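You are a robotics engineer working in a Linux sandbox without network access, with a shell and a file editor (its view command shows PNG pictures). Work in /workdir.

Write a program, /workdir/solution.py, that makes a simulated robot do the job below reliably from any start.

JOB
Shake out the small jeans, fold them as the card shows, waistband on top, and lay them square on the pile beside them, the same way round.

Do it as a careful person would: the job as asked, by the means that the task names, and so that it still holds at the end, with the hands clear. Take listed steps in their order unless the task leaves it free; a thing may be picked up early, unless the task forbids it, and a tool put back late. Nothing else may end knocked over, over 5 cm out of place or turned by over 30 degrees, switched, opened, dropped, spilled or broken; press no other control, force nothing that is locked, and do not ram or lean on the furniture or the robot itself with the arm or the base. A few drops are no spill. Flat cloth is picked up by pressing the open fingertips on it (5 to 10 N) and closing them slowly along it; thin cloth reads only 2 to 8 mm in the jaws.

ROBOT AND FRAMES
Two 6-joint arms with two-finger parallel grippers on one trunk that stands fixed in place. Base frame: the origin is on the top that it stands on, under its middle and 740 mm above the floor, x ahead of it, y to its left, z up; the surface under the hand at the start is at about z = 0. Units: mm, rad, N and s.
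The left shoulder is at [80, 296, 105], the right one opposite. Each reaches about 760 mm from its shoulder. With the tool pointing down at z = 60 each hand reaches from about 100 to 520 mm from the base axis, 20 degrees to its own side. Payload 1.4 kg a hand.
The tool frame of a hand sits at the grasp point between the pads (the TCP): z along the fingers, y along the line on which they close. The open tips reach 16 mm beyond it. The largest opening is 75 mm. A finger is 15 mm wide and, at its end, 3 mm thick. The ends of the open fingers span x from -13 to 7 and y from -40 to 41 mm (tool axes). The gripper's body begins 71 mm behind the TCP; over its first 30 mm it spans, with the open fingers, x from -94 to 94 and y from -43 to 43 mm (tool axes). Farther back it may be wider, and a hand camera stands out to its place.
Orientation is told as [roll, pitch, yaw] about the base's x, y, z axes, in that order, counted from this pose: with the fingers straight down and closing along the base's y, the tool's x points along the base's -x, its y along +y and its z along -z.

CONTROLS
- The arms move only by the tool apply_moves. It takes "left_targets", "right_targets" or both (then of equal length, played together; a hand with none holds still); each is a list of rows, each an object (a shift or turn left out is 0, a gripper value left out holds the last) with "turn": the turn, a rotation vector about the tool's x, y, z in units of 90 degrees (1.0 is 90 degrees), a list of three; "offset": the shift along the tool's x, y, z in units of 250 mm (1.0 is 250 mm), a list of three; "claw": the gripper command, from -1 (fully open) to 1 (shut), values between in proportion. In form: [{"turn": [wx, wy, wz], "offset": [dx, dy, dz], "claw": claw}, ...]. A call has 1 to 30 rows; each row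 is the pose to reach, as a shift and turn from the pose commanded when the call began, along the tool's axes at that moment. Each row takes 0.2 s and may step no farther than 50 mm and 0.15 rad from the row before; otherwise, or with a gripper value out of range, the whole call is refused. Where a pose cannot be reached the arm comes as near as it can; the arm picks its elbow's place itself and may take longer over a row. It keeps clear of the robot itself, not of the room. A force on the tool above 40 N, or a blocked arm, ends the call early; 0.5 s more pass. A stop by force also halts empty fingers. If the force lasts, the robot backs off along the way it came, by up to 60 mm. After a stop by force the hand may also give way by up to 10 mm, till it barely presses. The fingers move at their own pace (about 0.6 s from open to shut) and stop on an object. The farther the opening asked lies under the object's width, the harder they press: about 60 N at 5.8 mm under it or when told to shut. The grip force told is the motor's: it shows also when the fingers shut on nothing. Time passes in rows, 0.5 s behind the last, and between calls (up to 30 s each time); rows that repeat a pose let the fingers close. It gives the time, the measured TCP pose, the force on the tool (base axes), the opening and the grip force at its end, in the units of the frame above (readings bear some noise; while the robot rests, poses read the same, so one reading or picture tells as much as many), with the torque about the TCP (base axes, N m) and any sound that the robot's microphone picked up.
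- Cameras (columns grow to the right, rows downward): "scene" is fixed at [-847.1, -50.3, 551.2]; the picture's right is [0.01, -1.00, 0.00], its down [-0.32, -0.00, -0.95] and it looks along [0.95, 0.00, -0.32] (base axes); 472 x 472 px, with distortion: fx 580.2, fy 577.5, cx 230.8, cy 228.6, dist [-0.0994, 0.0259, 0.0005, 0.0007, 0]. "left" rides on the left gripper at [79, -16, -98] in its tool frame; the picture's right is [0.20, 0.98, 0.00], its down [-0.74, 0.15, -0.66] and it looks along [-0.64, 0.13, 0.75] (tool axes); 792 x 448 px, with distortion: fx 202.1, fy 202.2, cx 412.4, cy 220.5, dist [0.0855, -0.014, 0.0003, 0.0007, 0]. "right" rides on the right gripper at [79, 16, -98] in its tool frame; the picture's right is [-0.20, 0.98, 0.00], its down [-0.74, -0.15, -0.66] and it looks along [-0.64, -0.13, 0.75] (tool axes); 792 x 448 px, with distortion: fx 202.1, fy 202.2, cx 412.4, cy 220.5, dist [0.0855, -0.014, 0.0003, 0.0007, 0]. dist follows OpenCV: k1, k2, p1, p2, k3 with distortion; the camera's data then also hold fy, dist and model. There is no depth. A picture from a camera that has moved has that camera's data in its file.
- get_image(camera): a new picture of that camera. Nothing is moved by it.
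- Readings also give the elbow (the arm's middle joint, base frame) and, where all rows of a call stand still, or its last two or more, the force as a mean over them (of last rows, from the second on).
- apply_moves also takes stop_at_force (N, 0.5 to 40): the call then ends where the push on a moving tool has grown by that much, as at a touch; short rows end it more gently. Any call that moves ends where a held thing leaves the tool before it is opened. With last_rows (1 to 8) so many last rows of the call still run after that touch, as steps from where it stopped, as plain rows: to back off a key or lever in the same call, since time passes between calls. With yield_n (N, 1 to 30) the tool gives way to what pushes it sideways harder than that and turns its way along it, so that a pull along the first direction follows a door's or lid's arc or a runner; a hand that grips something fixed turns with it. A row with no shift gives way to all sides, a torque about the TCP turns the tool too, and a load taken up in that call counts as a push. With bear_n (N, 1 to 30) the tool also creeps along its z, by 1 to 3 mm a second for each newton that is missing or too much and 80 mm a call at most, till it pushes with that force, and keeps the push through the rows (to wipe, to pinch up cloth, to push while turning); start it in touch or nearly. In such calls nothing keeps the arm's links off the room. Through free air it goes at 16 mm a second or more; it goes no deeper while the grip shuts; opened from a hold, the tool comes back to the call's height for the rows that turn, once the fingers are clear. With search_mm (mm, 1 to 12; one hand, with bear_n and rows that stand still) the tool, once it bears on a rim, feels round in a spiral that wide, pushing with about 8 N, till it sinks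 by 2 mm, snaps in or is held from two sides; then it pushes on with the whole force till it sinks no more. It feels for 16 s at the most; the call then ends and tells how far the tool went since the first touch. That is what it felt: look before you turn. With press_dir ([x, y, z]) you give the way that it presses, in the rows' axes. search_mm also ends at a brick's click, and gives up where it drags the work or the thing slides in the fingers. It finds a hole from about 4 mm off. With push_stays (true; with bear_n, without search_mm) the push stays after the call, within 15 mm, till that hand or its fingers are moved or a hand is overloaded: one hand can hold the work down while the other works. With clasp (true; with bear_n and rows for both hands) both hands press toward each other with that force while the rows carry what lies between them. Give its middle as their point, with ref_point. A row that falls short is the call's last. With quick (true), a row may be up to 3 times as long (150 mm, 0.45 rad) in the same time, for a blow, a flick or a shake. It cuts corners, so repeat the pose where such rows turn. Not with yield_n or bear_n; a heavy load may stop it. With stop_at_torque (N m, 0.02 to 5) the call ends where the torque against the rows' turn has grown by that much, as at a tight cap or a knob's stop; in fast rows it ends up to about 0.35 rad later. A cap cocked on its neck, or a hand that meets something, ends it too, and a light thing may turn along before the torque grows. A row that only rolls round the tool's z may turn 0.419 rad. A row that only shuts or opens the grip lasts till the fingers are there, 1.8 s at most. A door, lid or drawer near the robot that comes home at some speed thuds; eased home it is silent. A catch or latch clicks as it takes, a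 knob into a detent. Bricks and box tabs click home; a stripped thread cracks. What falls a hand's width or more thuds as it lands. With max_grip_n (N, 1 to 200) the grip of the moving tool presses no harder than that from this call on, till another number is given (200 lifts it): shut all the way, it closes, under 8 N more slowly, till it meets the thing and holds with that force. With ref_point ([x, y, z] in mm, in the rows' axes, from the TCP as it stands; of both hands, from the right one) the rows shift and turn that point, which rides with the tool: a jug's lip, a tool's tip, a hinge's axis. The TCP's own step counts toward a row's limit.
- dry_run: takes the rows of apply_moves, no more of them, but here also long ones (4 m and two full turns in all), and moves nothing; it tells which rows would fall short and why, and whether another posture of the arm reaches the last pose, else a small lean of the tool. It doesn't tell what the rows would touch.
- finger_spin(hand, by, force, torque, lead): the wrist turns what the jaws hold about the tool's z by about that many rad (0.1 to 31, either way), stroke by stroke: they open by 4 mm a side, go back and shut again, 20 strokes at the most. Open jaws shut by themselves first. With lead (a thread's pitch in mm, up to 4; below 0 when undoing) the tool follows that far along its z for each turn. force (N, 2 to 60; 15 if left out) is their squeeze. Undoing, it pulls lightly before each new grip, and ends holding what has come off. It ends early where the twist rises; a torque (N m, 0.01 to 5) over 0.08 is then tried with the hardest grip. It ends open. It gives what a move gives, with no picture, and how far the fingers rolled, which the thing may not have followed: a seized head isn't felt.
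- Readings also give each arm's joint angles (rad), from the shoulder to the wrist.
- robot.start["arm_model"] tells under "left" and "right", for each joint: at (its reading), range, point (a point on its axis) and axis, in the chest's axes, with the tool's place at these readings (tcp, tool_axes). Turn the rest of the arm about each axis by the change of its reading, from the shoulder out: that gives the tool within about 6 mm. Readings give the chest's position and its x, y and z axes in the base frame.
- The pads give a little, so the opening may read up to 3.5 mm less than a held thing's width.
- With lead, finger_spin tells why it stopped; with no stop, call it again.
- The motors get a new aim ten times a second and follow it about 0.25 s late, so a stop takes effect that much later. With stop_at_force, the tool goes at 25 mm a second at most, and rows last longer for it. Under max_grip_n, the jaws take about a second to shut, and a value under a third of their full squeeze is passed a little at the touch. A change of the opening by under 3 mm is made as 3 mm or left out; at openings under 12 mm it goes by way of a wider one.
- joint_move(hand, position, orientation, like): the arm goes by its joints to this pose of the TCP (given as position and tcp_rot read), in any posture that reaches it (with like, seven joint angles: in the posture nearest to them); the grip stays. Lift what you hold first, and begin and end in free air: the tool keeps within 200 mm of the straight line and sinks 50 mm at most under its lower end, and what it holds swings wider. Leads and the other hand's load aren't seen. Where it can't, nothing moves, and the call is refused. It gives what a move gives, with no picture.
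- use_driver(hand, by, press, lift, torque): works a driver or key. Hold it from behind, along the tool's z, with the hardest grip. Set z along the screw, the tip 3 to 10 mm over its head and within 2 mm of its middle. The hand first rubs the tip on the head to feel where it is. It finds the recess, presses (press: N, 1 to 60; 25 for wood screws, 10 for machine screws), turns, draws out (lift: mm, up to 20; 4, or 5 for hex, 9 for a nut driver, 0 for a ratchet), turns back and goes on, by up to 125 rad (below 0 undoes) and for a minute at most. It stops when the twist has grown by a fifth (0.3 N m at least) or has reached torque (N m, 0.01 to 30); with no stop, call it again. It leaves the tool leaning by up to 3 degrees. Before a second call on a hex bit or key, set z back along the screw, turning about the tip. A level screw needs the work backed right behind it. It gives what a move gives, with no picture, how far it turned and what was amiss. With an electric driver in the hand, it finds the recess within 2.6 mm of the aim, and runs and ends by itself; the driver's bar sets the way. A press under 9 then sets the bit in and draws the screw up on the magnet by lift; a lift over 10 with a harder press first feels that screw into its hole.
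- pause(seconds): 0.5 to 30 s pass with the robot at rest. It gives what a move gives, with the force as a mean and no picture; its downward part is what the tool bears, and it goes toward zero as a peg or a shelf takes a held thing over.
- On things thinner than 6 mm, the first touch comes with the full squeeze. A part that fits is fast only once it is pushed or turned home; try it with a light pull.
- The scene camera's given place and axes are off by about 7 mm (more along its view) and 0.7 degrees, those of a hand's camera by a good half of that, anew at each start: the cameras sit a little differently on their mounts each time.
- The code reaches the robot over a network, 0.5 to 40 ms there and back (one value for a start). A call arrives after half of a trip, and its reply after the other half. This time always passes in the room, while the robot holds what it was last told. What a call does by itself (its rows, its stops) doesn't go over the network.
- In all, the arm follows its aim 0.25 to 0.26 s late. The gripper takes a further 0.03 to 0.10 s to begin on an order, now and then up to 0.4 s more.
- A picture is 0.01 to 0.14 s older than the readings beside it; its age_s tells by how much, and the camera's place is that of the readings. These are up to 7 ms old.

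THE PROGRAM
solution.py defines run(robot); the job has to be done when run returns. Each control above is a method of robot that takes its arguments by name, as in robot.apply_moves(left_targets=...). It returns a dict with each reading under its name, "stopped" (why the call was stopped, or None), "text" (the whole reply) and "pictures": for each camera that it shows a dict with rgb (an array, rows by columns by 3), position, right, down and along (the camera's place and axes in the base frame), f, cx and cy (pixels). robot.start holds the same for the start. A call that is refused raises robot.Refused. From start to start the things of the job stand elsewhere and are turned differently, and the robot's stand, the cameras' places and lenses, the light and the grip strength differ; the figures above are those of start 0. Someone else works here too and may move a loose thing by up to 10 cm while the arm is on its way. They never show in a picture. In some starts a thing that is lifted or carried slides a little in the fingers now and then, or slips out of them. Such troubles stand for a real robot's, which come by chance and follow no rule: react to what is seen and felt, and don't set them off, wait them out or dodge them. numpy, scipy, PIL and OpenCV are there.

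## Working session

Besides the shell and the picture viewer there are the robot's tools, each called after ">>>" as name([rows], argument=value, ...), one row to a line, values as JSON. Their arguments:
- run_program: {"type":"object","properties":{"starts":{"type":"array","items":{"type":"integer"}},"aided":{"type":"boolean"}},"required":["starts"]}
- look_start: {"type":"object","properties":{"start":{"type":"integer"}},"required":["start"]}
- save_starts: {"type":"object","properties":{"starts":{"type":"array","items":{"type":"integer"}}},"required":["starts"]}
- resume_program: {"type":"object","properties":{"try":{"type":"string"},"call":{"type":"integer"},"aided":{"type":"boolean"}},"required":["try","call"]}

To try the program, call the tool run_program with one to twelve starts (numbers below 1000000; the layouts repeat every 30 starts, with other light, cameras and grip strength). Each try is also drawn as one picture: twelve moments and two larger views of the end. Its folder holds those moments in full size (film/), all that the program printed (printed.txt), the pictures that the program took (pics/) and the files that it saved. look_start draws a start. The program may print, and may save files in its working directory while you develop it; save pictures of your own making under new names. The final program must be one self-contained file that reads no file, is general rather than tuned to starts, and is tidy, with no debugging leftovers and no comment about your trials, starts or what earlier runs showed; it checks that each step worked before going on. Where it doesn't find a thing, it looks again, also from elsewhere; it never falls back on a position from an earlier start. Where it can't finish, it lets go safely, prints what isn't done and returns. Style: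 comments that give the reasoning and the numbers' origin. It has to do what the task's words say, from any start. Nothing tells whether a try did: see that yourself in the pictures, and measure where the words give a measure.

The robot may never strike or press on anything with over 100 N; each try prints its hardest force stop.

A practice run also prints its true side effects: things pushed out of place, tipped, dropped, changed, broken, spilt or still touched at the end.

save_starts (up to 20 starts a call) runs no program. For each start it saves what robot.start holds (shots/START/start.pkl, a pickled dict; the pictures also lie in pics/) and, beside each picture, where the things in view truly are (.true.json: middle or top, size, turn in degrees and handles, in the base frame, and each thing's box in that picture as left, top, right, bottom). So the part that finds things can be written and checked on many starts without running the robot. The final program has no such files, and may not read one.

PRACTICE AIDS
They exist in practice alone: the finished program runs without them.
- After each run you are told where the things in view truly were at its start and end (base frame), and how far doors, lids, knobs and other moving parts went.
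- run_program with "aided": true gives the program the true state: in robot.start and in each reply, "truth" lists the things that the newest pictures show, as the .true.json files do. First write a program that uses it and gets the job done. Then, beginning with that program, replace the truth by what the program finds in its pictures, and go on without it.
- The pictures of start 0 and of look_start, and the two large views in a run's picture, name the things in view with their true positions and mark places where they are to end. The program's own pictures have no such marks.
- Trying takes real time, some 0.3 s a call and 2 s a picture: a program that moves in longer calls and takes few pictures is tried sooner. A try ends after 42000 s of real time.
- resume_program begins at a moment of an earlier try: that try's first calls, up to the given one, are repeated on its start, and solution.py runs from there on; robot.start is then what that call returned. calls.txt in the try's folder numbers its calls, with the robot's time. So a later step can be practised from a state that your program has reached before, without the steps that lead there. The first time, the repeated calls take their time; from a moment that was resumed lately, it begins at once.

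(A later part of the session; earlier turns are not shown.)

```bash
cd /workdir/dev; cat dbg.py late.py mid.py
```

```text
import time, os, pickle
T0=time.time()
LOG=open('log.txt','w')
def log(*a):
    print(*a, file=LOG, flush=True)
CALLS=[0]; COST=[0]; SHOWN=['right']
def note(rig, tag, reply=None):
    CALLS[0]+=1
    if reply is not None:
        rig.truth=reply.get('truth') or getattr(rig,'truth',None)
        cam=list(reply['pictures'])[0]
        if cam in SIDES: CAMS.append(dict(reply['pictures'][cam],rgb=0,side=cam,joints=rig.joints(cam))); keep_cams(rig)
        t=[t for t in reply.get('truth') or [] if t['name']=='small jeans']
        log(CALLS[0],'pic',cam,*([{k:np.round(t[0][k]).astype(int).tolist() for k in ('top_z','own_corners','neck')}|{'open':t[0].get('lies_open')}] if t else []))
        return
    L = rig.last
    log(CALLS[0], tag, 't', L['t'], 'wall', round(time.time()-T0), *[f"| tip {np.round(rig.tip(s)).astype(int).tolist()} F {np.round(rig.force(s),1).tolist()} w {rig.width(s)}" for s in SHOWN], L['stopped'] or '', *[l for l in L['text'].split('\n') if 'reach' in l or 'sound' in l or 'heard' in l])
def variant():
    return int(os.getcwd().split('start')[-1].split('_')[0])//30
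def true_room(rig):
    for t in rig.robot.start.get('truth') or []:
        if 'card' in t['name']:
            a=heading(np.radians(t['yaw'])); rig.room.card=(np.array(t['centre'][:2])-96.5*left_of(a),a)
        if 'folded' in t['name'] and t['centre'][2]>60:
            rig.room.pile=(np.array(t['centre'][:2]),heading(np.radians(t['yaw']+90)),123,98,77)
def jeans_truth(rig):
    return [t for t in (getattr(rig,'truth',None) or rig.robot.start['truth']) if t['name']=='small jeans'][0]
D=np.radians
VIEWS=dict(band=[-0.62,-0.4,0,-0.22,-0.25,1.9],left=[0.5,-0.4,0,-0.22,-0.25,1.9],right=[-0.35,-0.4,0,-0.22,-0.25,1.9],mid0=[0.19,-0.37,0.19,-0.15,-0.62,0.25],pile=[-0.67,0.48,-0.82,-0.52,-0.63,1.45],centre=[0.05,-0.4,0,-0.22,-0.25,1.9])
PARK_LEFT=np.array([-0.3,-0.25,-0.6,-1.75,0,0])
CAMS=[]
def keep_cams(rig):
    pickle.dump([(np.array(p['position']),{k:v for k,v in dict(moved(p,camera_error(p['side'],p['joints'],0.,0.,rig.mount[p['side']])),rgb=0).items() if k in('position','right','down','along','joints')}) for p in CAMS],open('cams.pkl','wb'))
def look(rig,name):
    rig.go('right',VIEWS[name],opening=14.); return rig.picture('right')
def heap_frame(rig):
    """maps layout-0 heap coordinates to this start's"""
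    t=[t for t in rig.robot.start['truth'] if t['name']=='small jeans'][0]
    a0,b0=np.array([241.,-387]),np.array([279.,-27]); a,b=np.array(t['own_corners'][0][:2]),np.array(t['neck'][:2])
    th=bearing(b-a)-bearing(b0-a0); Rz=turn_about(2,th)[:2,:2]
    return (lambda p: b+Rz@(np.array(p[:2])-b0)), th
def shifted(side,q,d): return np.clip(reach(side,tip_of(side,q)+d,wrist_angles(q)),Q_LOW,Q_HIGH)
def shake(rig, side, d=(0,0,-70), n=3):
    q=rig.aim[side]; low=shifted(side,q,np.array(d))
    rig.play({side:[low,low,q,q]*n+[q,q]},quick=True)
def report(side,q,tips,cost):
    log('plan cost',round(cost,1),'tip err',np.linalg.norm(tip_of(side,q)-tips,axis=1).round().astype(int).tolist())
def pinch(rig, side, q, opening=75., force=7., rows=5):
    """q[0] contact, q[1], q[2] above it"""
    low=shifted(side,q[0],22*UP); want=tip_of(side,low)
    rig.play({side:rig.way_to(side,q[2],opening=opening,floor=70)+[q[1],low,low]})
    off=np.zeros(6)
    for k in range(2):
        log('  hover err',(rig.tip(side)-want).round(1),'dq',np.degrees(rig.joints(side)-low).round(1))
        if np.linalg.norm((rig.tip(side)-want)[:2])<2.: break
        off+=0.8*(low-rig.joints(side)); rig.play({side:[low+off]*2})
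    P=lambda f:pressed(side,q[0]+off,-f*UP)
    rig.play({side:[shifted(side,q[0],10*UP)+off,q[0]+off,P(force-1.5)]})
    log('  contact err',(rig.tip(side)-tip_of(side,q[0])).round(1))
    J=lambda k:pressed(side,shifted(side,q[0],fk(side,q[0])[1][:,0]*0.7*(-1)**k)+off,-force*UP)
    try: rig.play({side:[(J(k),w) for k,w in enumerate(np.linspace(opening,0,rows+1)[1:])]+[P(force)]})
    except Trouble as e:
        log('  trouble',e); rig.play({side:[(P(force),0.),P(force+1)]})
    log('HELD',rig.width(side),'err',(rig.tip(side)-tip_of(side,q[0])).round(1))
    return rig.width(side)
LVIEWS=[[-0.6,-0.4,0,-0.22,0.25,-1.9],[-1.15,-0.4,0,-0.22,0.25,-1.9],[-1.2,-0.37,0.19,-0.15,0.62,-0.25],[-1.25,-0.45,0,-0.22,-0.25,1.9]]
def survey_left(rig,first,known):
    pics=[first]
    for q in LVIEWS:
        rig.go('left',q,opening=14.); pics.append(rig.picture('left'))
    calibrate(rig,'left',pics,known); rig.go('left',PARK_LEFT)
    pickle.dump((BIAS,SHIFT,rig.mount),open('cal.pkl','wb')); keep_cams(rig)
def survey(rig):
    first={s:dict(rig.robot.start['pictures'][s],joints=rig.joints(s),camera=s) for s in SIDES}
    rig.go('left',PARK_LEFT)
    pics=[first['right']]+[look(rig,n) for n in ('pile','right','mid0','left')]
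    pics=calibrate(rig,'right',pics)
    rig.go('right',VIEWS['right'],opening=14.)
    survey_left(rig,first['left'],pics and pics[2:] or ())
    return pics
def let_go(rig, side, q, w=40):
    rig.play({side:[(rig.aim[side],w)]*3+list(q)})
def route(rig, side, knots, step=45., lean=0.):
    """knots: rows of x,y,z,closing az,tilt,wx,wy,wz,slack; returns joint path and index of each knot"""
    knots=np.array(knots,float); pts=polyline(knots,step); idx=[int(np.abs(pts-k).sum(1).argmin()) for k in knots]
    q,c=rig.steer(side,pts[:,:3],facing(pts[:,3],pts[:,4]),pts[:,5:8],pts[:,8],free=True,lean=lean)
    R=fk(side,q)[1]; W=facing(pts[:,3],pts[:,4]); R=R@(np.eye(3) if R[0][:,1]@W[0][:,1]>0 else HALF_TURN)@turn_about(1,lean); log(' plan',round(c,1),'tip err',np.linalg.norm(tip_of(side,q)-pts[:,:3],axis=1)[idx].round().astype(int).tolist(),'x err',[int(np.degrees(np.arccos(min(1,abs(R[i][:,0]@W[i][:,0]))))) for i in idx],'tilt',[int(np.degrees(np.arctan2(R[i][:2,2]@heading(pts[i,3]),-R[i][2,2]))) for i in idx])
    return q,idx
def K(xy,z,az,tilt=0.,w=(4,.3,.3),slack=5.):
    return [xy[0],xy[1],z,az,D(tilt),*np.broadcast_to(w,3),slack]
def start_knots(g,z,az,tilt=0.):
    return [K(g,z,az,tilt,30,1),K(g,z+40,az,tilt,20,1),K(g,z+85,az,tilt,(4,1,1),4)]
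def near(a,b): return b+wrap(a-b)
def waist_truth(rig):
    t=jeans_truth(rig); return [np.array(c[:2]) for c in t['own_corners'][2:]+[t['neck']]]
def guarded(f):
    def run(robot):
        try: f(robot)
        except Exception:
            import traceback; log(traceback.format_exc()); print('crash')
    return run

def glide(rig, side, knots, step=45., grip=np.eye(3), start='aim', others=None, opening=12., tag=''):
    """knots: (tip, turn, weights, slack)"""
    pts=[np.r_[knots[0][0],np.broadcast_to(knots[0][2],3),knots[0][3]]]; turns=[knots[0][1]]; idx=[0]
    for a,b in zip(knots,knots[1:]):
        r=rotvec(a[1].T@b[1]); n=max(1,int(round(max(np.linalg.norm(np.subtract(b[0],a[0]))/step,np.linalg.norm(r)/.4))))
        pa,pb=pts[-1],np.r_[b[0],np.broadcast_to(b[2],3),b[3]]
        for k in np.arange(1,n+1)/n:
            p=pa+(pb-pa)*k; p[3:6]=pa[3:6]**(1-k)*pb[3:6]**k; pts.append(p); turns.append(a[1]@rotmat(r*k))
        idx.append(len(pts)-1)
    pts=np.array(pts); turns=np.array(turns)
    if isinstance(start,str): start=rig.aim[side]
    q,c=steer(rig.room,side,pts[:,:3],turns,pts[:,3:6],pts[:,6],start,rig.balls(OTHER[side]) if others is None else others,opening,grip)
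    R=fk(side,q)[1]@grip; COST[0]=c
    log(' plan',tag,side,round(c,1),'tip err',np.linalg.norm(tip_of(side,q)-pts[:,:3],axis=1)[idx].round().astype(int).tolist(),'axes err',[np.degrees(np.arccos(np.clip((R[i]*turns[i]).sum(0),-1,1))).round().astype(int).tolist() for i in idx])
    return q,idx
def snaps(rig,*cams):
    return [rig.picture(c) for c in cams or ('scene','left','right')]
def settle(rig,side,n=2,tol=2.5,tries=2):
    """trim the aim till the joints read what was asked"""
    want=rig.aim[side].copy()
    for k in range(tries):
        if np.linalg.norm(rig.tip(side)-tip_of(side,want))<tol: break
        rig.play({side:[rig.aim[side]+0.85*(want-rig.joints(side))]*n})
    return rig.aim[side]-want
def run_no():
    try: return int(os.getcwd().split('/')[-1][:3])
    except ValueError: return int(os.environ.get('RUN',0))
def watch(rig,side,target,place):
    """a posture whose camera looks at target from about place, target in the free upper part of the picture"""
    def cost(q):
        p,R=fk(side,q); c,A=camera_pose(side,p,R); d=A@unit(np.array(target,float)-c)
        return np.r_[(c-place)/60,(d-unit([0,-.45,1]))*10,A[0][2]*0+A[1][2]*2,max(25-rig.room.clearance(side,q,14.,rig.balls(OTHER[side]),85.,False),0)/3]
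    rng=np.random.default_rng(0); best=min((least_squares(cost,rng.uniform(Q_LOW,Q_HIGH)*.5+np.array([0,0,0,-.75,0,0]),bounds=(Q_LOW,Q_HIGH),max_nfev=60) for k in range(8)),key=lambda f:f.cost)
    log(' watch',best.cost.round(1),best.x.round(2),camera_pose(side,*fk(side,best.x))[0].round()); return best.x
def hook(rig,side,edge,out,d,layers,rest,opening=None,force=7.,cap=25.,tag='hook',lean=0.,flip=None,grip=np.eye(3)):
    """edge pinch: inner fingertip stays d inside the edge, the outer one sweeps the table. rest(R, tip) gives the knots that follow."""
    h=2.1*layers+1.5; az=bearing(out); W0=opening or min(75.,d+28.); I=at_height(edge-d*out,h)
    def at(w,F):
        th=min(np.arcsin(min(1,h/w)),D(cap)); R=facing(az,-th); return I+R[:,1]*w/2+UP*.5,R@F@turn_about(1,-lean)
    plans=[]
    for F in (np.eye(3),HALF_TURN) if flip is None else (flip,):
        p,R=at(W0,F); pe,Re=at(2.1*layers*1.5,F)
        plans.append((glide(rig,side,[(p+85*UP,R,(4,1,1),4),(p+40*UP,R,20,1),(p,R,30,1),(pe,Re,30,1),(pe+45*UP,Re,5,2)]+rest(F),start=None,tag=tag),COST[0],F))
    (q,i),_,F=min(plans,key=lambda a:a[1])
    ws=np.arange(W0,0,-8.)[1:]; poses=[at(max(w+3,2.1*layers*1.5),F) for w in ws]
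    qs,_=steer(rig.room,side,[a[0] for a in poses],[a[1] for a in poses],60,.5,q[i[2]],None,12.)
    rig.play({side:rig.way_to(side,q[0],opening=W0,floor=70)+[q[i[1]]]+[shifted(side,q[i[2]],22*UP)]*2})
    off=settle(rig,side,tol=2.); c=q[i[2]]
    rig.play({side:[shifted(side,c,10*UP)+off,c+off,pressed(side,c+off,-(force-1)*UP)]})
    log('  contact err',(rig.tip(side)-tip_of(side,c)).round(1)); rig.picture(side)
    J=lambda k,a:pressed(side,shifted(side,a,fk(side,a)[1][:,0]*0.7*(-1)**k)+off,-force*UP)
    rows=[(J(k,a),w) for k,(a,w) in enumerate(zip(qs,ws))]+[(J(len(qs),qs[-1]),0.),J(len(qs)+1,qs[-1])]
    try: rig.play({side:rows})
    except Trouble as e:
        log('  trouble',e); rig.play({side:[(rows[-2][0],0.),rows[-1]]})
    log('HELD',rig.width(side),'err',(rig.tip(side)-tip_of(side,qs[-1])).round(1)); rig.picture(side)
    return q[i[3]:],[k-i[3] for k in i[5:]]

def resumed(robot,name,aims,opening=(75.,14.)):
    rig=Rig(robot); d='/workdir/runs/'+name; b,sh,m=pickle.load(open(d+'/cal.pkl','rb')); BIAS.update(b); SHIFT.update(sh); rig.mount.update(m if isinstance(m,dict) else {'right':m})
    st=pickle.load(open('/workdir/shots/%d/start.pkl'%(int(name.split('start')[1])%30),'rb')); rig.first=st
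    import json
    class R: start={'truth':[t for c in ('scene','left','right') for t in json.load(open('/workdir/shots/%d/pics/000_%s.true.json'%(int(name.split('start')[1])%30,c)))['things']]}
    rig.robot=R; true_room(rig); rig.robot=robot
    for s,q,w in zip(SIDES,aims,opening):
        rig.opening[s]=w
        if 'fake' not in os.getcwd(): rig.aim[s]=np.array(q,float); rig.sent[s]=as_read(s,rig.aim[s])
    return rig

U=heading(D(-45)); V=heading(D(45)); RISE=D(33)
def UV(u,v,z): return at_height(u*U+v*V,z)
def H3(az): return at_height(heading(az),0)
def frame(z,x):
    z=unit(z); x=unit(x-(x@z)*z); return np.stack([x,np.cross(z,x),z],1)
def flip_for(out,l):
    return np.eye(3) if facing(bearing(out))[:2,0]@l>0 else HALF_TURN
def hand_free(rig,side):
    b,r=rig.balls(side); return b[4:],r[4:]
def truth3(rig):
    t=jeans_truth(rig); return [np.array(c,float) for c in t['own_corners'][2:]+[t['neck']]]
def both(rig,right,left,step=45.,opening=10.):
    """knots of both hands, played together"""
    P={s:[np.r_[k[0][0],np.broadcast_to(k[0][2],3),k[0][3]]] for s,k in zip(SIDES,(left,right))}; T={'left':[left[0][1]],'right':[right[0][1]]}; idx=[0]
    for j in range(1,len(right)):
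        seg={'left':left[j-1:j+1],'right':right[j-1:j+1]}
        n=max(1,int(round(max(max(np.linalg.norm(b[0]-a[0])/step,np.linalg.norm(rotvec(a[1].T@b[1]))/.4) for a,b in seg.values()))))
        for s,(a,b) in seg.items():
            pa,pb=P[s][-1],np.r_[b[0],np.broadcast_to(b[2],3),b[3]]; r=rotvec(a[1].T@b[1])
            for k in np.arange(1,n+1)/n:
                p=pa+(pb-pa)*k; p[3:6]=pa[3:6]**(1-k)*pb[3:6]**k; P[s].append(p); T[s].append(a[1]@rotmat(r*k))
        idx.append(len(P['left'])-1)
    Q={}; others=None
    for s in ('right','left'):
        p=np.array(P[s]); Q[s],c=steer(rig.room,s,p[:,:3],np.array(T[s]),p[:,3:6],p[:,6],rig.aim[s],others,opening)
        b,r=arm_balls(s,Q[s],opening); others=(b,r+ARM_MARGIN); R=fk(s,Q[s])[1]
        log(' plan both',s,round(c,1),'tip err',np.linalg.norm(tip_of(s,Q[s])-p[:,:3],axis=1)[idx].round().astype(int).tolist(),'axes err',[np.degrees(np.arccos(np.clip((R[i]*T[s][i]).sum(0),-1,1))).round().astype(int).tolist() for i in idx])
    return Q,idx
def part(Q,a,b): return {s:q[a:b+1] for s,q in Q.items()}
def shake2(rig,moves):
    rows={s:[] for s in SIDES}
    for s in SIDES:
        q=rig.aim[s]
        for d in moves: rows[s]+=[shifted(s,q,np.array(d,float))]*2+[q]*2
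        rows[s]+=[q,q]
    rig.play(rows,quick=True)
def band_outline(ch,centre,n):
    """the waistband's two corners as the silhouette shows them"""
    pts=ch.POINTS[ch.denim]
    for k in range(2):
        b=left_of(n); s,t=(pts-centre)@b,(pts-centre)@n; keep=(abs(s)<175)&(t>-70)&(t<45); s,t=s[keep],t[keep]
        bins=np.arange(-84,85,6.); top=np.array([t[abs(s-x)<3].max(initial=-70) for x in bins]); ok=top>-70
        fit=least_squares(lambda x:x[0]+x[1]*bins[ok]-top[ok],[0,0],loss='soft_l1',f_scale=2.).x
        centre=centre+n*fit[0]; n=unit(n-fit[1]*b)
    b=left_of(n); s,t=(pts-centre)@b,(pts-centre)@n; s=s[(abs(s)<175)&(t>-18)&(t<12)]; lo,hi=np.percentile(s,[.5,99.5])
    return centre+hi*b,centre+lo*b,n

def corner_up(rig,c,w,n,top,psi,s=20.,d=17.):
    g=at_height(c+s*w-d*n,0); az=bearing(n); loose=(.5,.5,.5)
    rest=lambda F:[(g+160*UP,frame(H3(az)*.3-UP,at_height(w,0)),loose,8),(g*.5+top*.5+60*UP,pointing((az+psi)/2,D(-25),D(50)),loose,15),(top,pointing(psi,D(15)),5,4)]
    q,i=hook(rig,'right',c+s*w,n,d,2,rest,tag='corner',flip=flip_for(n,w),cap=15.)
    rig.follow({'right':q}); shake(rig,'right',n=2)
def grab_flap(rig,top,psi,roll,aL):
    R=pointing(aL); h=H3(aL); guess=top-190*UP-40*H3(psi)
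    ql,_=glide(rig,'left',[(guess-150*h,R,5,4)],start=None,opening=75.,tag='ready'); rig.go('left',ql[0])
    for r in (0,-45,-90):
        if r<roll: break
        if r: q,_=glide(rig,'right',[(top,pointing(psi,D(15),D(r)),5,3)],tag='roll'); rig.follow({'right':q}); shake(rig,'right',n=1)
        snaps(rig,'scene','left'); B,A,N=truth3(rig); log('FLAP roll',r,'A',(A-rig.tip('right')).round(),'neck',(N-rig.tip('right')).round())
    g=A+14*unit(N-A)+22*h
    q,i=glide(rig,'left',[(g-85*h,R,8,2),(g,R,8,1)],30,opening=75.,tag='flap')
    rig.follow({'left':q[:1]}); off=settle(rig,'left'); snaps(rig,'left')
    rig.follow({'left':q+off},30); snaps(rig,'left')
    rig.play({'left':[(rig.aim['left'],0.)]}); log('HELD left',rig.width('left')); snaps(rig,'left')
    return rig.width('left')
def lay_flat(rig,psi,half=98.,ub=415.):
    r,l=rig.tip('right'),rig.tip('left'); Rr,Rl=(fk(s,rig.aim[s])[1] for s in ('right','left')); right=[(tip_of('right',rig.aim['right']),Rr,.3,5)]; left=[(tip_of('left',rig.aim['left']),Rl,.3,5)]
    vc=(rig.room.card[0]@V); w=(4,.3,.3)
    def add(c,az,dip,slope=0.,half=half,dipr=None,wt=w,roll=90):
        b=H3(D(az))*np.cos(D(slope))-UP*np.sin(D(slope))
        right.append((c-half*b,pointing(D(az-90),D(-(dip if dipr is None else dipr)),D(roll-slope)),wt,3)); left.append((c+half*b,pointing(D(az-90),D(-dip),D(-90-slope)) if slope<1 else pointing(D(-35),0,D(-45)),wt,3))
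    c1=UV(215,min(105,vc-120),530); add((r+l)/2*.4+c1*.6+UP*15,85,-5,40,half-8,roll=60); add(c1,78,5,half=half+5)
    add(UV(250,min(85,vc-130),370),72,25); add(UV(330,45,220),60,40,dipr=60); add(UV(ub-25,15,85),48,50,dipr=75); add(UV(ub,10,17),45,50,dipr=80,wt=(20,1,1))
    for K in (right,left): K.append((K[-1][0]+UV(22,0,25),K[-1][1],1,3)); K.append((K[-1][0]+UV(0,0,70),K[-1][1],.3,6))
    Q,i=both(rig,right,left)
    rig.follow(part(Q,0,i[2]),35); snaps(rig,'scene'); shake2(rig,[(0,0,-70)]*2+[UV(70,0,-20)]); snaps(rig,'scene')
    rig.follow(part(Q,i[2],i[5]),35); rig.follow(part(Q,i[5],i[6]),25); log('lay err',*[(rig.tip(s)-tip_of(s,rig.aim[s])).round() for s in SIDES]); snaps(rig,'scene','right')
    rig.play({s:[(rig.aim[s],45.)]*3+list(Q[s][i[6]+1:]) for s in SIDES})
def halve(rig,cl,cr,l,d=22.,s=22.,over=5.):
    b=unit(cr-cl); az=bearing(-b); cl=cl-.25*s*b; cr=cr+.25*s*b; g=cl+s*l+d*b; e=cr+s*l-(d-over)*b; M=lambda k,z:at_height(g+(e-g)*k,z); firm=(8,.3,.3)
    rest=lambda F:[(M(.2,80),facing(az,0)@F,firm,5),(M(.55,95),facing(az,D(15))@F,firm,5),(M(.9,55),facing(az,D(30))@F,firm,4),(M(1,18),facing(az,D(35))@F,(20,2,2),2),
                   (M(1,32)+at_height(12*b,0),facing(az,D(35))@F,5,2),(M(1,55)+at_height(40*b,0),facing(az,D(35))@F,3,3),(M(1,110)+at_height(45*b,0),facing(az,D(25))@F,1,5)]
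    q,i=hook(rig,'right',cl+s*l,-b,d,2,rest,tag='halve')
    rig.follow({'right':q[:i[3]+1]},30); snaps(rig,'right'); rig.play({'right':[(q[i[3]],20.),(q[i[4]],38.),(q[i[4]],38.)]+list(q[i[4]+1:])})
HIGH=np.array([330,-260,650.])
def corners(rig,c,b,l,d=30.,s=38.,skew=D(30)):
    out=-b*np.cos(skew)+l*np.sin(skew); F=flip_for(out,l); g=at_height(c+s*l+d*b,0); az=D(-10)
    rest=lambda F:[(g+150*UP+at_height(l*30,0),frame(at_height(b*.3-l*.5,-1),at_height(l,-.3)),.5,8),((g+HIGH)/2+30*UP,pointing(az,D(-10)),.5,12),(HIGH,pointing(az,RISE),3,5)]
    q,i=hook(rig,'right',c+s*l-.3*s*b,out,d,4,rest,tag='corners',flip=F)
    rig.follow({'right':q})
def top_grip(az,slope=D(50)):
    b=H3(az)*np.cos(slope)-UP*np.sin(slope); e=H3(az)*np.sin(slope)+UP*np.cos(slope); return b,e,pointing(az+np.pi,slope-np.pi/2)
def ridge(rig,g,n,H1,az1,lean=D(25)):
    out=near(bearing(-n),az1); C=lambda k,dip:pointing(out+(az1-out)*k,D(-dip)); ax=(4,2,2); mid=lambda k:g+(H1[:2]-g)*k
    q,i=glide(rig,'right',[(at_height(g,6),C(0,90),30,1),(at_height(g,45),C(0,90),20,1),(at_height(g,90),C(0,85),(4,1,1),4),(at_height(mid(.2),170),C(.1,78),ax,4),
        (at_height(mid(.6),H1[2]),C(.55,62),ax,8),(H1,C(1,55),10,2)],start=None,grip=turn_about(1,lean),tag='ridge',others=arm_balls('left',PARK_LEFT))
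    b,e,R=top_grip(az1); o=arm_balls('right',q[-1],10.)
    ql,_=glide(rig,'left',[(H1+52*b+110*e,R,3,5)],start=None,opening=75.,others=o,tag='ready'); rig.go('left',ql[0])
    w=pinch(rig,'right',q,70.); rig.follow({'right':q},35)
    return w
def take_band(rig,az,s=55.,deep=10.):
    snaps(rig); r=rig.tip('right'); B,A,N=truth3(rig); m=(A+B)/2
    if m[2]>100:
        d=m-N; log('BOOK apart',np.linalg.norm(A-B).round(),'az',np.degrees(bearing(m-r)-az).round(),'slope',np.degrees(np.arctan2(-d[2],np.hypot(*d[:2]))).round(),'corners',[np.round([(k-r)@a for a in top_grip(az)[:2]]).tolist() for k in (B,A,N)])
        az=az+np.clip(wrap(bearing(m-r)-az),-.6,.6)
    b,e,R=top_grip(az); g=r+s*b-deep*e
    q,i=glide(rig,'left',[(g+60*e,R,5,2),(g,R,10,1)],30,opening=75.,others=hand_free(rig,'right'),tag='band')
    rig.follow({'left':q[:1]}); off=settle(rig,'left'); snaps(rig,'left')
    rig.follow({'left':q+off},30)
    rig.play({'left':[(rig.aim['left'],0.)]}); log('HELD left',rig.width('left')); snaps(rig,'left','right')
    p,Rr=fk('right',rig.aim['right']); tip=tip_of('right',rig.aim['right'])
    q,i=glide(rig,'right',[(tip-30*Rr[:,2],Rr,1,3),(tip-40*H3(az)+40*UP+80*H3(az-np.pi/2),pointing(az-.5,D(-25)),.2,8),(np.array([330,-330,330.]),pointing(D(10),0),.3,20)],others=hand_free(rig,'left'),tag='back')
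    rig.play({'right':[(rig.aim['right'],40.)]}); rig.follow({'right':q})
    return az
def take_seam(rig,az1,az=D(10),H2=np.array([400,-235,450.]),down=42.,deep=0.):
    l=tip_of('left',rig.aim['left']); R0=fk('left',rig.aim['left'])[1]; top=pointing(az-np.pi/2,D(-25),-np.pi/2); h=H3(az); R=pointing(az,RISE)
    qr,_=glide(rig,'right',[(H2-110*h-110*UP+130*H3(az-np.pi/2),pointing(az-.5,D(15)),1,6)],start=None,opening=75.,tag='aside',others=arm_balls('left',PARK_LEFT)); rig.go('right',qr[0])
    q,i=glide(rig,'left',[(l+30*UP,R0,1,5),((l+H2)/2+50*UP,pointing(az-np.pi/2,D(-35),D(-45)),.5,10),(H2,top,(20,2,2),2)],tag='turn')
    rig.follow({'left':q},35); shake(rig,'left',n=1); settle(rig,'left'); snaps(rig)
    B,A,N=truth3(rig); l=rig.tip('left'); m=(A+B)/2; log('TOWEL',[(k-l).round() for k in (B,A,N)],'az',np.degrees(bearing(N-m)-az).round())
    g=l+deep*h-down*UP+6*H3(az-np.pi/2); z=R[:,2]
    q,i=glide(rig,'right',[(g-105*h-45*UP,R,3,2),(g-40*z,R,8,2),(g,R,20,1)],30,opening=65.,others=hand_free(rig,'left'),tag='seam')
    rig.opening['right']=65.; rig.follow({'right':q[:1]}); off=settle(rig,'right'); snaps(rig)
    rig.follow({'right':q+off},30); snaps(rig,'right'); rig.play({'right':[(rig.aim['right'],0.)]}); log('HELD right',rig.width('right')); snaps(rig,'right','left')
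    Rl=fk('left',rig.aim['left'])[1]; l=tip_of('left',rig.aim['left'])
    q,i=glide(rig,'left',[(l-30*Rl[:,2]+15*UP,Rl,3,2),(l-130*Rl[:,2]+20*UP,Rl,.3,10),(np.array([230,40,520.]),pointing(D(-50)),.1,30)],others=hand_free(rig,'right'),tag='off')
    rig.play({'left':[(rig.aim['left'],45.)]}); rig.follow({'left':q})
    q,i=glide(rig,'right',[(g+20*UP,R,1,5),(HIGH,pointing(D(-10),RISE),3,5)],tag='high'); rig.follow({'right':q})
def zlay(rig,w=-5.,hem=-10.,below=25.,lean=RISE,length=608.):
    m,v=rig.room.pile[:2]; top=rig.room.pile[4]; u=-left_of(v); az=bearing(u); T=lambda t,z,s=0:at_height(m+v*t+u*(w+s),top+z); hang=length-below; rad=230-below
    C=lambda roll=0:pointing(az,0,D(roll)); W=(4,20,4); r=tip_of('right',rig.aim['right'])
    rig.go('left',watch(rig,'left',(400,-380,330),np.array([190,20,470.])),opening=14.); snaps(rig,'scene','left'); shake(rig,'right',n=3); snaps(rig,'scene','left')
    arc=lambda a:(T(-112+rad*np.sin(D(a)),24+rad*np.cos(D(a))),pointing(az,D(-22*a/90),D(-a*.9)),(3,6,3),1.5)
    K=[(r+10*UP,pointing(D(-10)),.3,8),(T(hem-15,hang+25),C(),W,2),(T(hem+10,hang-10),C(),W,2),(T(135,hang-(115-hem)-5),C(),W,2),
       (T(20,hang-(115-hem)-75),C(10),W,2),(T(-135,rad+24),C(10),W,2),arc(15),arc(40),arc(65),arc(86)]
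    back=-(K[-1][1]@turn_about(1,-lean))[:,2]
    K+=[(K[-1][0]+back*70+8*UP,K[-1][1],(5,2,2),2),(K[-1][0]+back*100+90*UP,K[-1][1],.3,5)]
    q,i=glide(rig,'right',K,tag='zlay',grip=turn_about(1,lean))
    rig.follow({'right':q[:i[1]+1]},35); off=settle(rig,'right'); snaps(rig,'scene','left')
    rig.follow({'right':q[i[1]:i[3]+1]+off},25); snaps(rig,'scene','left')
    fade=np.linspace(1,.6,i[5]-i[3]+1)[:,None]; rig.follow({'right':q[i[3]:i[5]+1]+off*fade},30); snaps(rig,'scene','left')
    fade=np.linspace(.6,.2,i[9]-i[5]+1)[:,None]; rig.follow({'right':q[i[5]:i[9]+1]+off*fade},25); snaps(rig,'right'); log('end err',(rig.tip('right')-tip_of('right',q[i[9]])).round(1))
    rig.play({'right':[(rig.aim['right'],35.)]}); rig.follow({'right':q[i[9]:]+off*.2},25); snaps(rig,'left')

side='right'; loose=(.6,.1,.2)
def peel(rig,H,th):
    g=H([317,-105]); a=th+D(102); c=H([190,-90]); e=H([215,-400])
    q,i=route(rig,side,start_knots(g,6,a)+[K(c,300,a,0,loose,10),K((c+e)/2,220,a-.6,0,loose,15),K(e,45,a-1.2,0,loose,10),K(e,130,a-1.2,0,loose,15)])
    pinch(rig,side,q); rig.follow({side:q[:i[-2]+1]},40); let_go(rig,side,q[i[-2]+1:],50)
def see(rig,c,b,hl,hw,z=5.):
    pts=[at_height(c+i*hl*b+j*hw*left_of(b),z) for i in(-1,0,1) for j in(-1,0,1)]
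    rig.go('right',viewpoint(rig,'right',pts),opening=14.); return rig.picture('right')
def edge_fit(ch,c,w,n,lo,hi):
    pts=ch.POINTS[ch.denim]; s,t=(pts-c)@w,(pts-c)@n; keep=(t>-40)&(t<30); s,t=s[keep],t[keep]
    bins=np.arange(lo,hi,5.); top=np.array([t[abs(s-x)<2.5].max(initial=-70) for x in bins]); ok=top>-70
    if ok.sum()<5: return c,w,n
    f=least_squares(lambda x:x[0]+x[1]*bins[ok]-top[ok],[0,0],loss='soft_l1',f_scale=1.5).x; log(' edge',f.round(2),top.round())
    return c+f[0]*n,unit(w+f[1]*n),unit(n-f[1]*w)
def band_of(rig,fake):
    t=jeans_truth(rig); c=np.array(t['own_corners'][2][:2]); neck=np.array(t['neck'][:2]); w=unit(neck-c); n=-left_of(w)
    w=unit(neck+14*n-c); n=-left_of(w); pic=see(rig,c+70*w-30*n,w,110,60)
    rig.chart=Chart(pic,8.); return (c,w,n) if fake else edge_fit(rig.chart,c,w,n,12,85)
def zlays(rig,variants,w=-5.,below=28.,lean=RISE,length=608.):
    m,v=rig.room.pile[:2]; top=rig.room.pile[4]; u=-left_of(v); az=bearing(u); T=lambda t,z,s=0:at_height(m+v*t+u*(w+s),top+z); hang=length-below; rad=230-below
    C=lambda roll=0:pointing(az,0,D(roll)); W=(4,20,4); G=turn_about(1,lean)
    rig.go('left',watch(rig,'left',(430,-420,300),np.array([190,20,470.])),opening=14.); shake(rig,'right',n=2); snaps(rig,'scene','left')
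    arc=lambda a:(T(-112+rad*np.sin(D(a)),24+rad*np.cos(D(a))),pointing(az,D(-22*a/90),D(-a*.9)),(3,6,3),1.5)
    for j,(dip,turn,drop) in enumerate(variants):
        r=tip_of('right',rig.aim['right'])
        K=[(r+10*UP,pointing(D(-10)),.3,8)] if j==0 else [(arc(50)[0]+30*UP,arc(50)[1],.5,8),(T(-20,330),C(),1,8),(T(-60,hang+30),C(),1,8)]
        K+=[(T(-180,hang+20),C(),W,3),(T(-175,hang-dip),C(),W,2),(T(-50,hang-dip-8),C(),W,2),(T(turn,hang-105),C(),W,2),(T(turn-15,hang-105-drop),C(),W,2),(T(-125,rad+22),C(10),W,2),arc(15),arc(40),arc(65),arc(86)]
        back=-(K[-1][1]@G.T)[:,2]
        K+=[(K[-1][0]+back*70+8*UP,K[-1][1],(5,2,2),2),(K[-1][0]+back*100+90*UP,K[-1][1],.3,5)]
        q,i=glide(rig,'right',K,tag='zlay',grip=G); i=i[-12:]
        def tell(tag):
            snaps(rig,'left'); t=jeans_truth(rig); P=lambda k:np.round([(np.array(k[:2])-m)@v,(np.array(k[:2])-m)@u,k[2]-top]).astype(int).tolist()
            log('Z',j,tag,'tip',P(rig.tip('right')),[P(k) for k in t['own_corners']+[t['neck']]],[P(k)[:2] for k in t['corners']],t['top_z']-top)
        rig.follow({'right':q[:i[0]+1]},40); off=settle(rig,'right',tries=1); tell('hang')
        rig.follow({'right':q[i[0]:i[3]+1]+off},28); tell('hem')
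        fade=np.linspace(1,.6,i[5]-i[3]+1)[:,None]; rig.follow({'right':q[i[3]:i[5]+1]+off*fade},30); tell('mid')
        fade=np.linspace(.6,.2,i[9]-i[5]+1)[:,None]; rig.follow({'right':q[i[5]:i[9]+1]+off*fade},28); tell('end'); snaps(rig,'right')
    rig.play({'right':[(rig.aim['right'],35.)]}); rig.follow({'right':q[i[9]:]+off*.2},25); tell('free')

def nip(rig,side,edge,out,d,thick,h,rest,W0,F,force=6.,push=0.,cap=15.,tag='nip',lean=0.,end=None):
    """inner fingertip presses d inside the edge on cloth this thick; the outer one lies h lower"""
    az=bearing(out); I=at_height(edge-d*out,thick+6*np.sin(lean)); end=end or 1.4*thick
    def at(w):
        R=facing(az,-min(np.arcsin(min(1,h/w)),D(cap))); return I+R[:,1]*w/2,R@F@turn_about(1,-lean)
    p,R=at(W0); pe,Re=at(end)
    q,i=glide(rig,side,[(p+85*UP,R,(4,1,1),4),(p+40*UP,R,20,1),(p,R,60,1),(pe,Re,30,1),(pe+45*UP,Re,5,2)]+rest,start=None,tag=tag)
    ws=np.arange(W0,0,-8.)[1:]; poses=[at(W0)]+[at(max(w+3,end)) for w in ws]
    qs,_=steer(rig.room,side,[a[0] for a in poses],[a[1] for a in poses],100,.5,q[i[2]],None,12.); c,qs=qs[0],qs[1:]
    rig.play({side:rig.way_to(side,q[0],opening=W0,floor=70)+[q[i[1]]]+[shifted(side,c,22*UP)]*2})
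    off=settle(rig,side,tol=2.)
    rig.play({side:[shifted(side,c,10*UP)+off,c+off,pressed(side,c+off,-(force-1)*UP)]})
    tilt=lambda:np.degrees(np.arcsin(-fk(side,rig.joints(side))[1][2,1]*np.sign(fk(side,rig.joints(side))[1][:2,1]@out))).round(1)
    err=lambda a:np.round([(e:=rig.tip(side)-tip_of(side,a))[:2]@out,e[:2]@left_of(out),e[2]],1)
    log('  contact err',err(c),'tilt',tilt(),'F',rig.force(side)); rig.picture(side)
    J=lambda k,a:pressed(side,shifted(side,a,fk(side,a)[1][:,0]*0.7*(-1)**k)+off,at_height(-out*push*force,-force))
    rows=[(J(k,a),w) for k,(a,w) in enumerate(zip(qs,ws))]+[(J(len(qs),qs[-1]),0.),J(len(qs)+1,qs[-1])]
    try: rig.play({side:rows})
    except Trouble as e:
        log('  trouble',e); rig.play({side:[(rows[-2][0],0.),rows[-1]]})
    log('HELD',tag,rig.width(side),'err',err(qs[-1]),'tilt',tilt()); rig.picture(side)
    return q[i[3]:],[k-i[3] for k in i[5:]]
def corner_fit(ch,c,w,n):
    pts=ch.POINTS[ch.denim]; s,t=(pts-c)@w,(pts-c)@n; s=s[(t>-15)&(t<-4)&(abs(s)<30)]
    return c+w*np.percentile(s,2) if len(s)>10 else c
def uvz(k): return np.round([k[:2]@U,k[:2]@V,k[2]]).astype(int).tolist()
```

```bash
cd /workdir/dev; cat front.py e19.py; cat mk.sh dry.sh tools.py
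```

```text
def A_(u,v,z,az,rise,w=(3,1,1),sl=6,roll=90): return (UV(u,v,z),pointing(D(az),D(rise),D(roll)),w,sl)
TOP=A_(140,85,670,50,10,2)
def take_corner(rig,c,w,n,sg,d,h,s=12.):
    out=-w*np.cos(D(sg))+n*np.sin(D(sg)); g=at_height(c,0); az=bearing(w); T=TOP[0]
    rest=[(g*.75+T*.25+10*UP,pointing(az,D(-65),D(90)),.4,10),(g*.35+T*.65+20*UP,pointing((az+D(50))/2,D(-15),D(90)),.4,12),TOP]
    return nip(rig,side,c-s*n+d*np.tan(D(sg))*n*.5,out,d,4.,h,rest,d+24,flip_for(out,-n),tag='B')
def tip_corner(pic,near,b,l,z=9.,within=55.):
    """outermost denim along the diagonal; edges measured just beside it"""
    ch=Chart(pic,z); light=ch.rgb.sum(-1); m=ch.denim&(light>.2*np.percentile(light[ch.seen],80))
    m=ndimage.binary_opening(m,iterations=2); P=ch.POINTS[m]; P=P[np.linalg.norm(P-near,axis=1)<within]
    if len(P)<30: return near
    far=P@heading(D(-8)); return P[far>far.max()-3].mean(0)+4*heading(D(-8))
def spread(rig,N,fake,pull=0.):
    lay=[A_(200,95,480,35,-10,.5,12),A_(320,105,330,25,-50,.5,10),A_(430,105,200,45,-85),A_(445,25,160,45,-70),A_(452,-45-pull*.3,90,45,-55),A_(455+pull*.2,-98-pull,22,45,-50,(10,2,2),3)]
    shake(rig,side,n=2); snaps(rig,'scene'); B,A,neck=truth3(rig); r=rig.tip(side); log('HANG',[uvz(k-r) for k in (B,A,neck)],rig.width(side))
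    qq,ii=glide(rig,side,[TOP]+lay,tag='lay')
    rig.follow({side:qq[:ii[3]+1]},42); rig.follow({side:qq[ii[3]:]},32); pic=rig.picture('left')
    B,A,neck=truth3(rig); log('LAY',np.linalg.norm(A-B).round(),[uvz(k) for k in (rig.tip(side),B,A,neck)],jeans_truth(rig).get('lies_open'))
def regrip(rig,skew,d,s,fake,rest,h=6.,thick=8.,force=6.,push=0.):
    az=D(-130); b=heading(az); l=-left_of(b); out=-b*np.cos(skew)+l*np.sin(skew); F=flip_for(out,l); W0=d+26.; end=1.4*thick
    def at(I,w,th,yaw=out):
        R=facing(bearing(yaw),-th); return I+R[:,1]*w/2,R@F
    g=tip_of(side,rig.aim[side]); c=UV(432,112,0)[:2]; firm=(8,.3,.3)
    M=lambda k,z:at_height(g[:2]+(c+s*l+d*b-g[:2])*k,z)
    q,i=glide(rig,side,[(*at(M(.15,75),0,D(-25),-b),firm,5),(*at(M(.55,105),0,0,-b),firm,5)],tag='back'); rig.follow({side:q},30)
    def look(tag,c):
        pic=rig.picture(side); c=c if fake else tip_corner(pic,c,b,l); log('SEEN',tag,uvz(at_height(c,0)),[uvz(k) for k in [rig.tip(side)]+truth3(rig)]); return c
    c=look(1,c)
    q,i=glide(rig,side,[(*at(M(.8,85),0,0),firm,4),(*at(M(.97,55),0,0),(20,2,2),2)],tag='back'); rig.follow({side:q},30); c=look(2,c)
    I=at_height(c+s*l+d*b,thick); G=at_height(I,0); tilt=lambda w:min(np.arcsin(min(1,h/w)),D(22))
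    rest=[(G+150*UP+at_height(l*30,0),frame(at_height(b*.3-l*.5,-1),at_height(l,-.3)),.5,8)]+rest
    opens=np.r_[np.arange(16,W0-3,9.),W0]; shuts=np.arange(W0,0,-8.)[1:]
    poses=[at(I+24*UP,4,0),at(I+10*UP,4,0),at(I,4,0)]+[at(I,w-3,D(-9)*k) for w,k in zip(opens,np.linspace(.3,1,len(opens)))]+[at(I,W0,0),at(I,W0,tilt(W0))]+[at(I,max(w+3,end),tilt(max(w+3,end))) for w in shuts]
    qs,cost=steer(rig.room,side,[a[0] for a in poses],[a[1] for a in poses],100,.5,None,None,12.); log(' regrip cost',cost)
    rig.follow({side:qs[:1]},20); rig.play({side:[qs[0]]}); off=settle(rig,side,tol=2.); look(3,c)
    J=lambda k,a,f=force,p=0.:pressed(side,shifted(side,a,fk(side,a)[1][:,0]*0.7*(-1)**k)+off,at_height(-out*p*f,-f))
    err=lambda a:np.round([(e:=rig.tip(side)-tip_of(side,a))[:2]@out,e[:2]@left_of(out),e[2]],1)
    rig.play({side:[qs[1]+off,qs[2]+off,J(0,qs[2],force-1)]}); log('  contact err',err(qs[2]),rig.force(side)); look(4,c)
    n=len(opens)+5
    rig.play({side:[(J(k,a),w) for k,(a,w) in enumerate(zip(qs[3:n],np.r_[opens,W0,W0]))]}); log('  open err',err(qs[n-1]),rig.force(side)); look(5,c)
    rows=[(J(k,a,force,push),w) for k,(a,w) in enumerate(zip(qs[n:],shuts))]+[(J(len(shuts),qs[-1]),0.),J(len(shuts)+1,qs[-1])]
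    try: rig.play({side:rows})
    except Trouble as e:
        log('  trouble',e); rig.play({side:[(rows[-2][0],0.),rows[-1]]})
    log('HELD both',rig.width(side),'err',err(qs[-1])); look(6,c)
    p,R=poses[-1]; q,i=glide(rig,side,[(p+5*UP,R,30,1),(p+45*UP,R,5,2)]+rest,start=qs[-1],tag='hoist'); return q
def opening_steps(robot,d1=29.,pull=0.,s1=14.):
    rig = Rig(robot); true_room(rig); N=variant()%12; fake='fake' in os.getcwd()
    survey(rig); H,th=heap_frame(rig)
    peel(rig,H,th)
    rig.go("left",watch(rig,"left",(260,-170,100),np.array([260,230,440.])),opening=14.)
    for k in range(3):
        c,w,n=band_of(rig,fake)
        if not fake: c=corner_fit(rig.chart,c,w,n)
        B0=truth3(rig)[0]; log('CORNER est-true',np.round([(c-B0[:2])@w,(c-B0[:2])@n],1)); q,i=take_corner(rig,c,w,n,0,d1+3*k,1.5,s=s1)
        if rig.width(side)>1.5: break
        let_go(rig,side,q[1:2])
    rig.follow({side:q}); spread(rig,N,fake,pull); return rig,N,fake

LAZ=D(-54); LX=heading(LAZ); LY=left_of(LX); L0=UV(254,103,0)[:2]; Y0=15.
def LP(x,z,y=0): return at_height(L0+(x-254)*LX+y*LY,z)
def lane(k): k=np.array(k,float); return np.round([(k[:2]-L0)@LX+254,(k[:2]-L0)@LY,k[2]]).astype(int).tolist()
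def LK(x,z,az,rise,roll=0,w=(1,3,1),sl=3,y=0): return (LP(x,z,y+Y0),pointing(D(az),D(rise),D(roll)),w,sl)
def state(rig,tag,*cams):
    snaps(rig,*cams); t=jeans_truth(rig); log('S',tag,'tip',lane(rig.tip(side)),[lane(k) for k in t['own_corners']+[t['neck']]],[lane(k)[:2] for k in t['corners']],t['top_z'],rig.width(side))
OVER=[[(470,245,10,0,0),(390,215,25,0,-30),(300,150,45,-15,-60),(250,95,40,-25,-85),(245,60,5,-35,-90),(245,38,-35,-40,-90)],
 [(560,175,0,0,0),(480,185,10,0,-10),(390,150,25,-5,-45),(300,105,40,-20,-75),(240,75,35,-28,-90),(243,50,0,-35,-90),(245,38,-35,-40,-90)],
 [(560,175,0,0,0),(480,185,0,0,-10),(390,150,5,-5,-45),(300,105,10,-20,-75),(240,75,10,-28,-90),(243,50,-25,-35,-90),(245,38,-55,-40,-90)],
 [(470,225,20,0,0),(390,185,50,0,-35),(300,125,75,-10,-70),(235,85,65,-20,-90),(240,55,15,-33,-90),(245,38,-30,-40,-90)]]
def over(k): return [LK(x,z,36,rise,roll,(1,3,1) if z>70 else 3,3 if z>70 else 1.5,y) for x,z,y,rise,roll in OVER[k]]
def path(az):
    return [LK(-50,665,az+10,28),LK(50,615,az,20),LK(150,578,az-10,15),LK(260,500,(az+36)/2,10),LK(380,400,36,8),LK(480,305,36,5),LK(520,240,36,0)]
def lay(rig,az,k,again):
    Kn=path(az)+over(k)
    if again:
        Kn=[LK(300,170,36,-25,-60,.5,8),LK(370,300,36,0,-10,.5,8),LK(410,370,36,8)]+Kn[5:]; q,i=glide(rig,side,Kn,tag='again'); m=i[4]
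    else:
        q,i=glide(rig,side,Kn,tag='lay'); rig.play({side:[q[0]]*3}); rig.off=settle(rig,side,tries=1); state(rig,f'hang{az}','scene','left'); m=i[6]
    q=q+rig.off*np.linspace(.6 if again else 1,.15,len(q))[:,None]
    rig.follow({side:q[:m+1]},36); state(rig,'mid','left'); rig.follow({side:q[m:i[-3]+1]},32); state(rig,'land','left'); rig.follow({side:q[i[-3]:]},25); state(rig,f'end{k}','left','right')
def carry(rig,E,out,d,h,force,lean):
    m,v=rig.room.pile[:2]; top=rig.room.pile[4]; u=-left_of(v); F=flip_for(out,-LY); G=F@turn_about(1,-lean); T=lambda t,z,s=-12:at_height(m+v*t+u*s,top+z)
    C=lambda az,tilt:facing(az,D(-tilt))@G; a0,a1=bearing(out),bearing(v); g=lambda t,z:at_height(E-t*out,z); W=(1,4,1)
    rest=[(g(75,130),C(a0,20),W,5),(g(170,225),C(a0-.2,0),W,6),(g(250,325),C((a0+a1)/2,0),(.3,2,.3),6),(T(-120,245),C(a1,0),W,3),(T(-105,185),C(a1,15),W,2),(T(-40,135),C(a1,25),W,2),(T(35,95),C(a1,40),W,2),(T(80,55),C(a1,55),3,1.5),(T(98,22),C(a1,60),3,1.5)]
    back=-rest[-1][1][:,2]; rest+=[(rest[-1][0]+back*60+10*UP,C(a1,60),2,3),(rest[-1][0]+back*70+110*UP,C(a1,40),.3,6)]
    q,i=nip(rig,side,E,out,d,17.,h,rest,75.,F,force,tag='all',lean=lean,end=22.)
    def tell(tag,*c):
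        snaps(rig,*c); t=jeans_truth(rig); P=lambda k:np.round([(np.array(k[:2])-m)@v,(np.array(k[:2])-m)@u,k[2]-top]).astype(int).tolist()
        log('P',tag,'tip',P(rig.tip('right')),[P(k) for k in t['own_corners']+[t['neck']]],[P(k)[:2] for k in t['corners']],t['top_z']-top,rig.width(side))
    rig.follow({side:q[:i[3]+1]},32); off=settle(rig,side,tries=1); tell('over','left')
    q[i[3]:]+=off*np.linspace(1,0,len(q)-i[3])[:,None]
    rig.follow({side:q[i[3]:i[8]+1]},24); tell('down','left')
    rig.play({side:[(shifted(side,rig.aim[side],8*UP),42.)]*2}); rig.follow({side:q[i[8]+1:]},25); tell('free','left')
    see(rig,m,v,150,125,100.); log('END',jeans_truth(rig))
@guarded
def run(robot):
    N=variant()%12; d1=18; d2=(17,22,26)[N//4]; pull=35; log('PAR',d1,d2,pull)
    rig,N,fake=opening_steps(robot,d1,pull); azs=[80]
    q=regrip(rig,D(10),d2,16.,fake,[LK(380,400,20,-10,0,.5,12),LK(260,620,40,22,0,.5,10),path(azs[0])[0]]); rig.follow({side:q}); shake(rig,side,n=2)
    for j in range(3): lay(rig,80,(N+j)%4,j)
    p,R=fk(side,rig.aim[side]); t=tip_of(side,rig.aim[side]); q,i=glide(rig,side,[(t-R[:,2]*20+6*UP,R,3,2),(t-R[:,2]*55+15*UP,R,3,2),(t-R[:,2]*55+70*UP,R,.3,6)],tag='off')
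    rig.play({side:[(shifted(side,rig.aim[side],4*UP),32.)]*2+list(q)})
    see(rig,LP(270,0,-20)[:2],LX,240,120,15.); state(rig,'free','left'); B,A,neck=truth3(rig); E=(neck*.3+(A+B)*.35)[:2]
    if fake: E=LP(240,0,25)[:2]
    E=E+LY*max(0,5-lane(at_height(E,0))[1]); carry(rig,E,-LX,28.,12.,9.,D(30))
#!/bin/bash
# usage: mk.sh part1 part2 ... -> solution.py
cd /workdir/dev; cat "$@" > ../solution.py; python3 -m py_compile ../solution.py
#!/bin/bash
# dry.sh s1 s2 : kinematic dry runs, plan lines to tmp/fN.txt
cd /workdir; for s in "$@"; do (python3 dev/fake.py $s; grep -v "move t\|pic \|^Z \|HANG\|WALL\|LAY\|contact\|HELD\|^S \|^P \|SEEN" tmp/fake_start$s/log.txt | cut -c1-${C:-260} > tmp/f$s.txt; grep "move t" tmp/fake_start$s/log.txt | tail -1 >> tmp/f$s.txt) & done; wait
import sys,json,pickle,glob,os
exec(open('/workdir/dev/base.py').read()); exec(open('/workdir/dev/vis.py').read())
np.set_printoptions(precision=2,suppress=True,linewidth=170)
def load(f):
    d=json.load(open(f[:-4]+'.json')); d={k:(np.array(v) if isinstance(v,list) else v) for k,v in d.items()}
    d['rgb']=cv2.imread(f)[:,:,::-1].copy()
    c=os.path.dirname(f)+'/../cams.pkl'
    d['camera']=f[:-4].split('_')[-1]
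    if os.path.exists(c) and not f.endswith('scene.png'):
        for k,v in pickle.load(open(c,'rb')):
            if np.abs(k-d['position']).max()<0.11: d.update(v)
    return d
def plan(pic,z=0,x=(-250,750),y=(-750,450),s=1.0,grid=100):
    X,Y=np.meshgrid(np.arange(x[1],x[0],-1/s),np.arange(y[1],y[0],-1/s),indexing='ij')
    uv=project(pic,np.stack([X,Y,np.full_like(X,z)],-1)).astype(np.float32)
    im=cv2.remap(pic['rgb'][:,:,::-1],uv[...,0],uv[...,1],cv2.INTER_CUBIC)
    if grid:
        o=im.copy()
        for gx in range(-1000,1000,grid):
            r=int((x[1]-gx)*s); cv2.line(o,(0,r),(9999,r),(0,255,255),1); cv2.putText(im,str(gx),(2,r-2),0,.4,(0,0,255)); cv2.putText(o,str(gx),(2,r-2),0,.4,(0,0,255))
            c=int((y[1]-gx)*s); cv2.line(o,(c,0),(c,9999),(0,255,255),1); cv2.putText(im,str(gx),(c+2,12),0,.4,(0,0,255)); cv2.putText(o,str(gx),(c+2,12),0,.4,(0,0,255))
        im=cv2.addWeighted(im,.7,o,.3,0)
    return im
def mark(im,p,x=(-250,750),y=(-750,450),s=1.0,col=(0,0,255),txt=None):
    q=(int((y[1]-p[1])*s),int((x[1]-p[0])*s)); cv2.circle(im,q,3,col,-1)
    if txt: cv2.putText(im,txt,q,0,.45,col)
```

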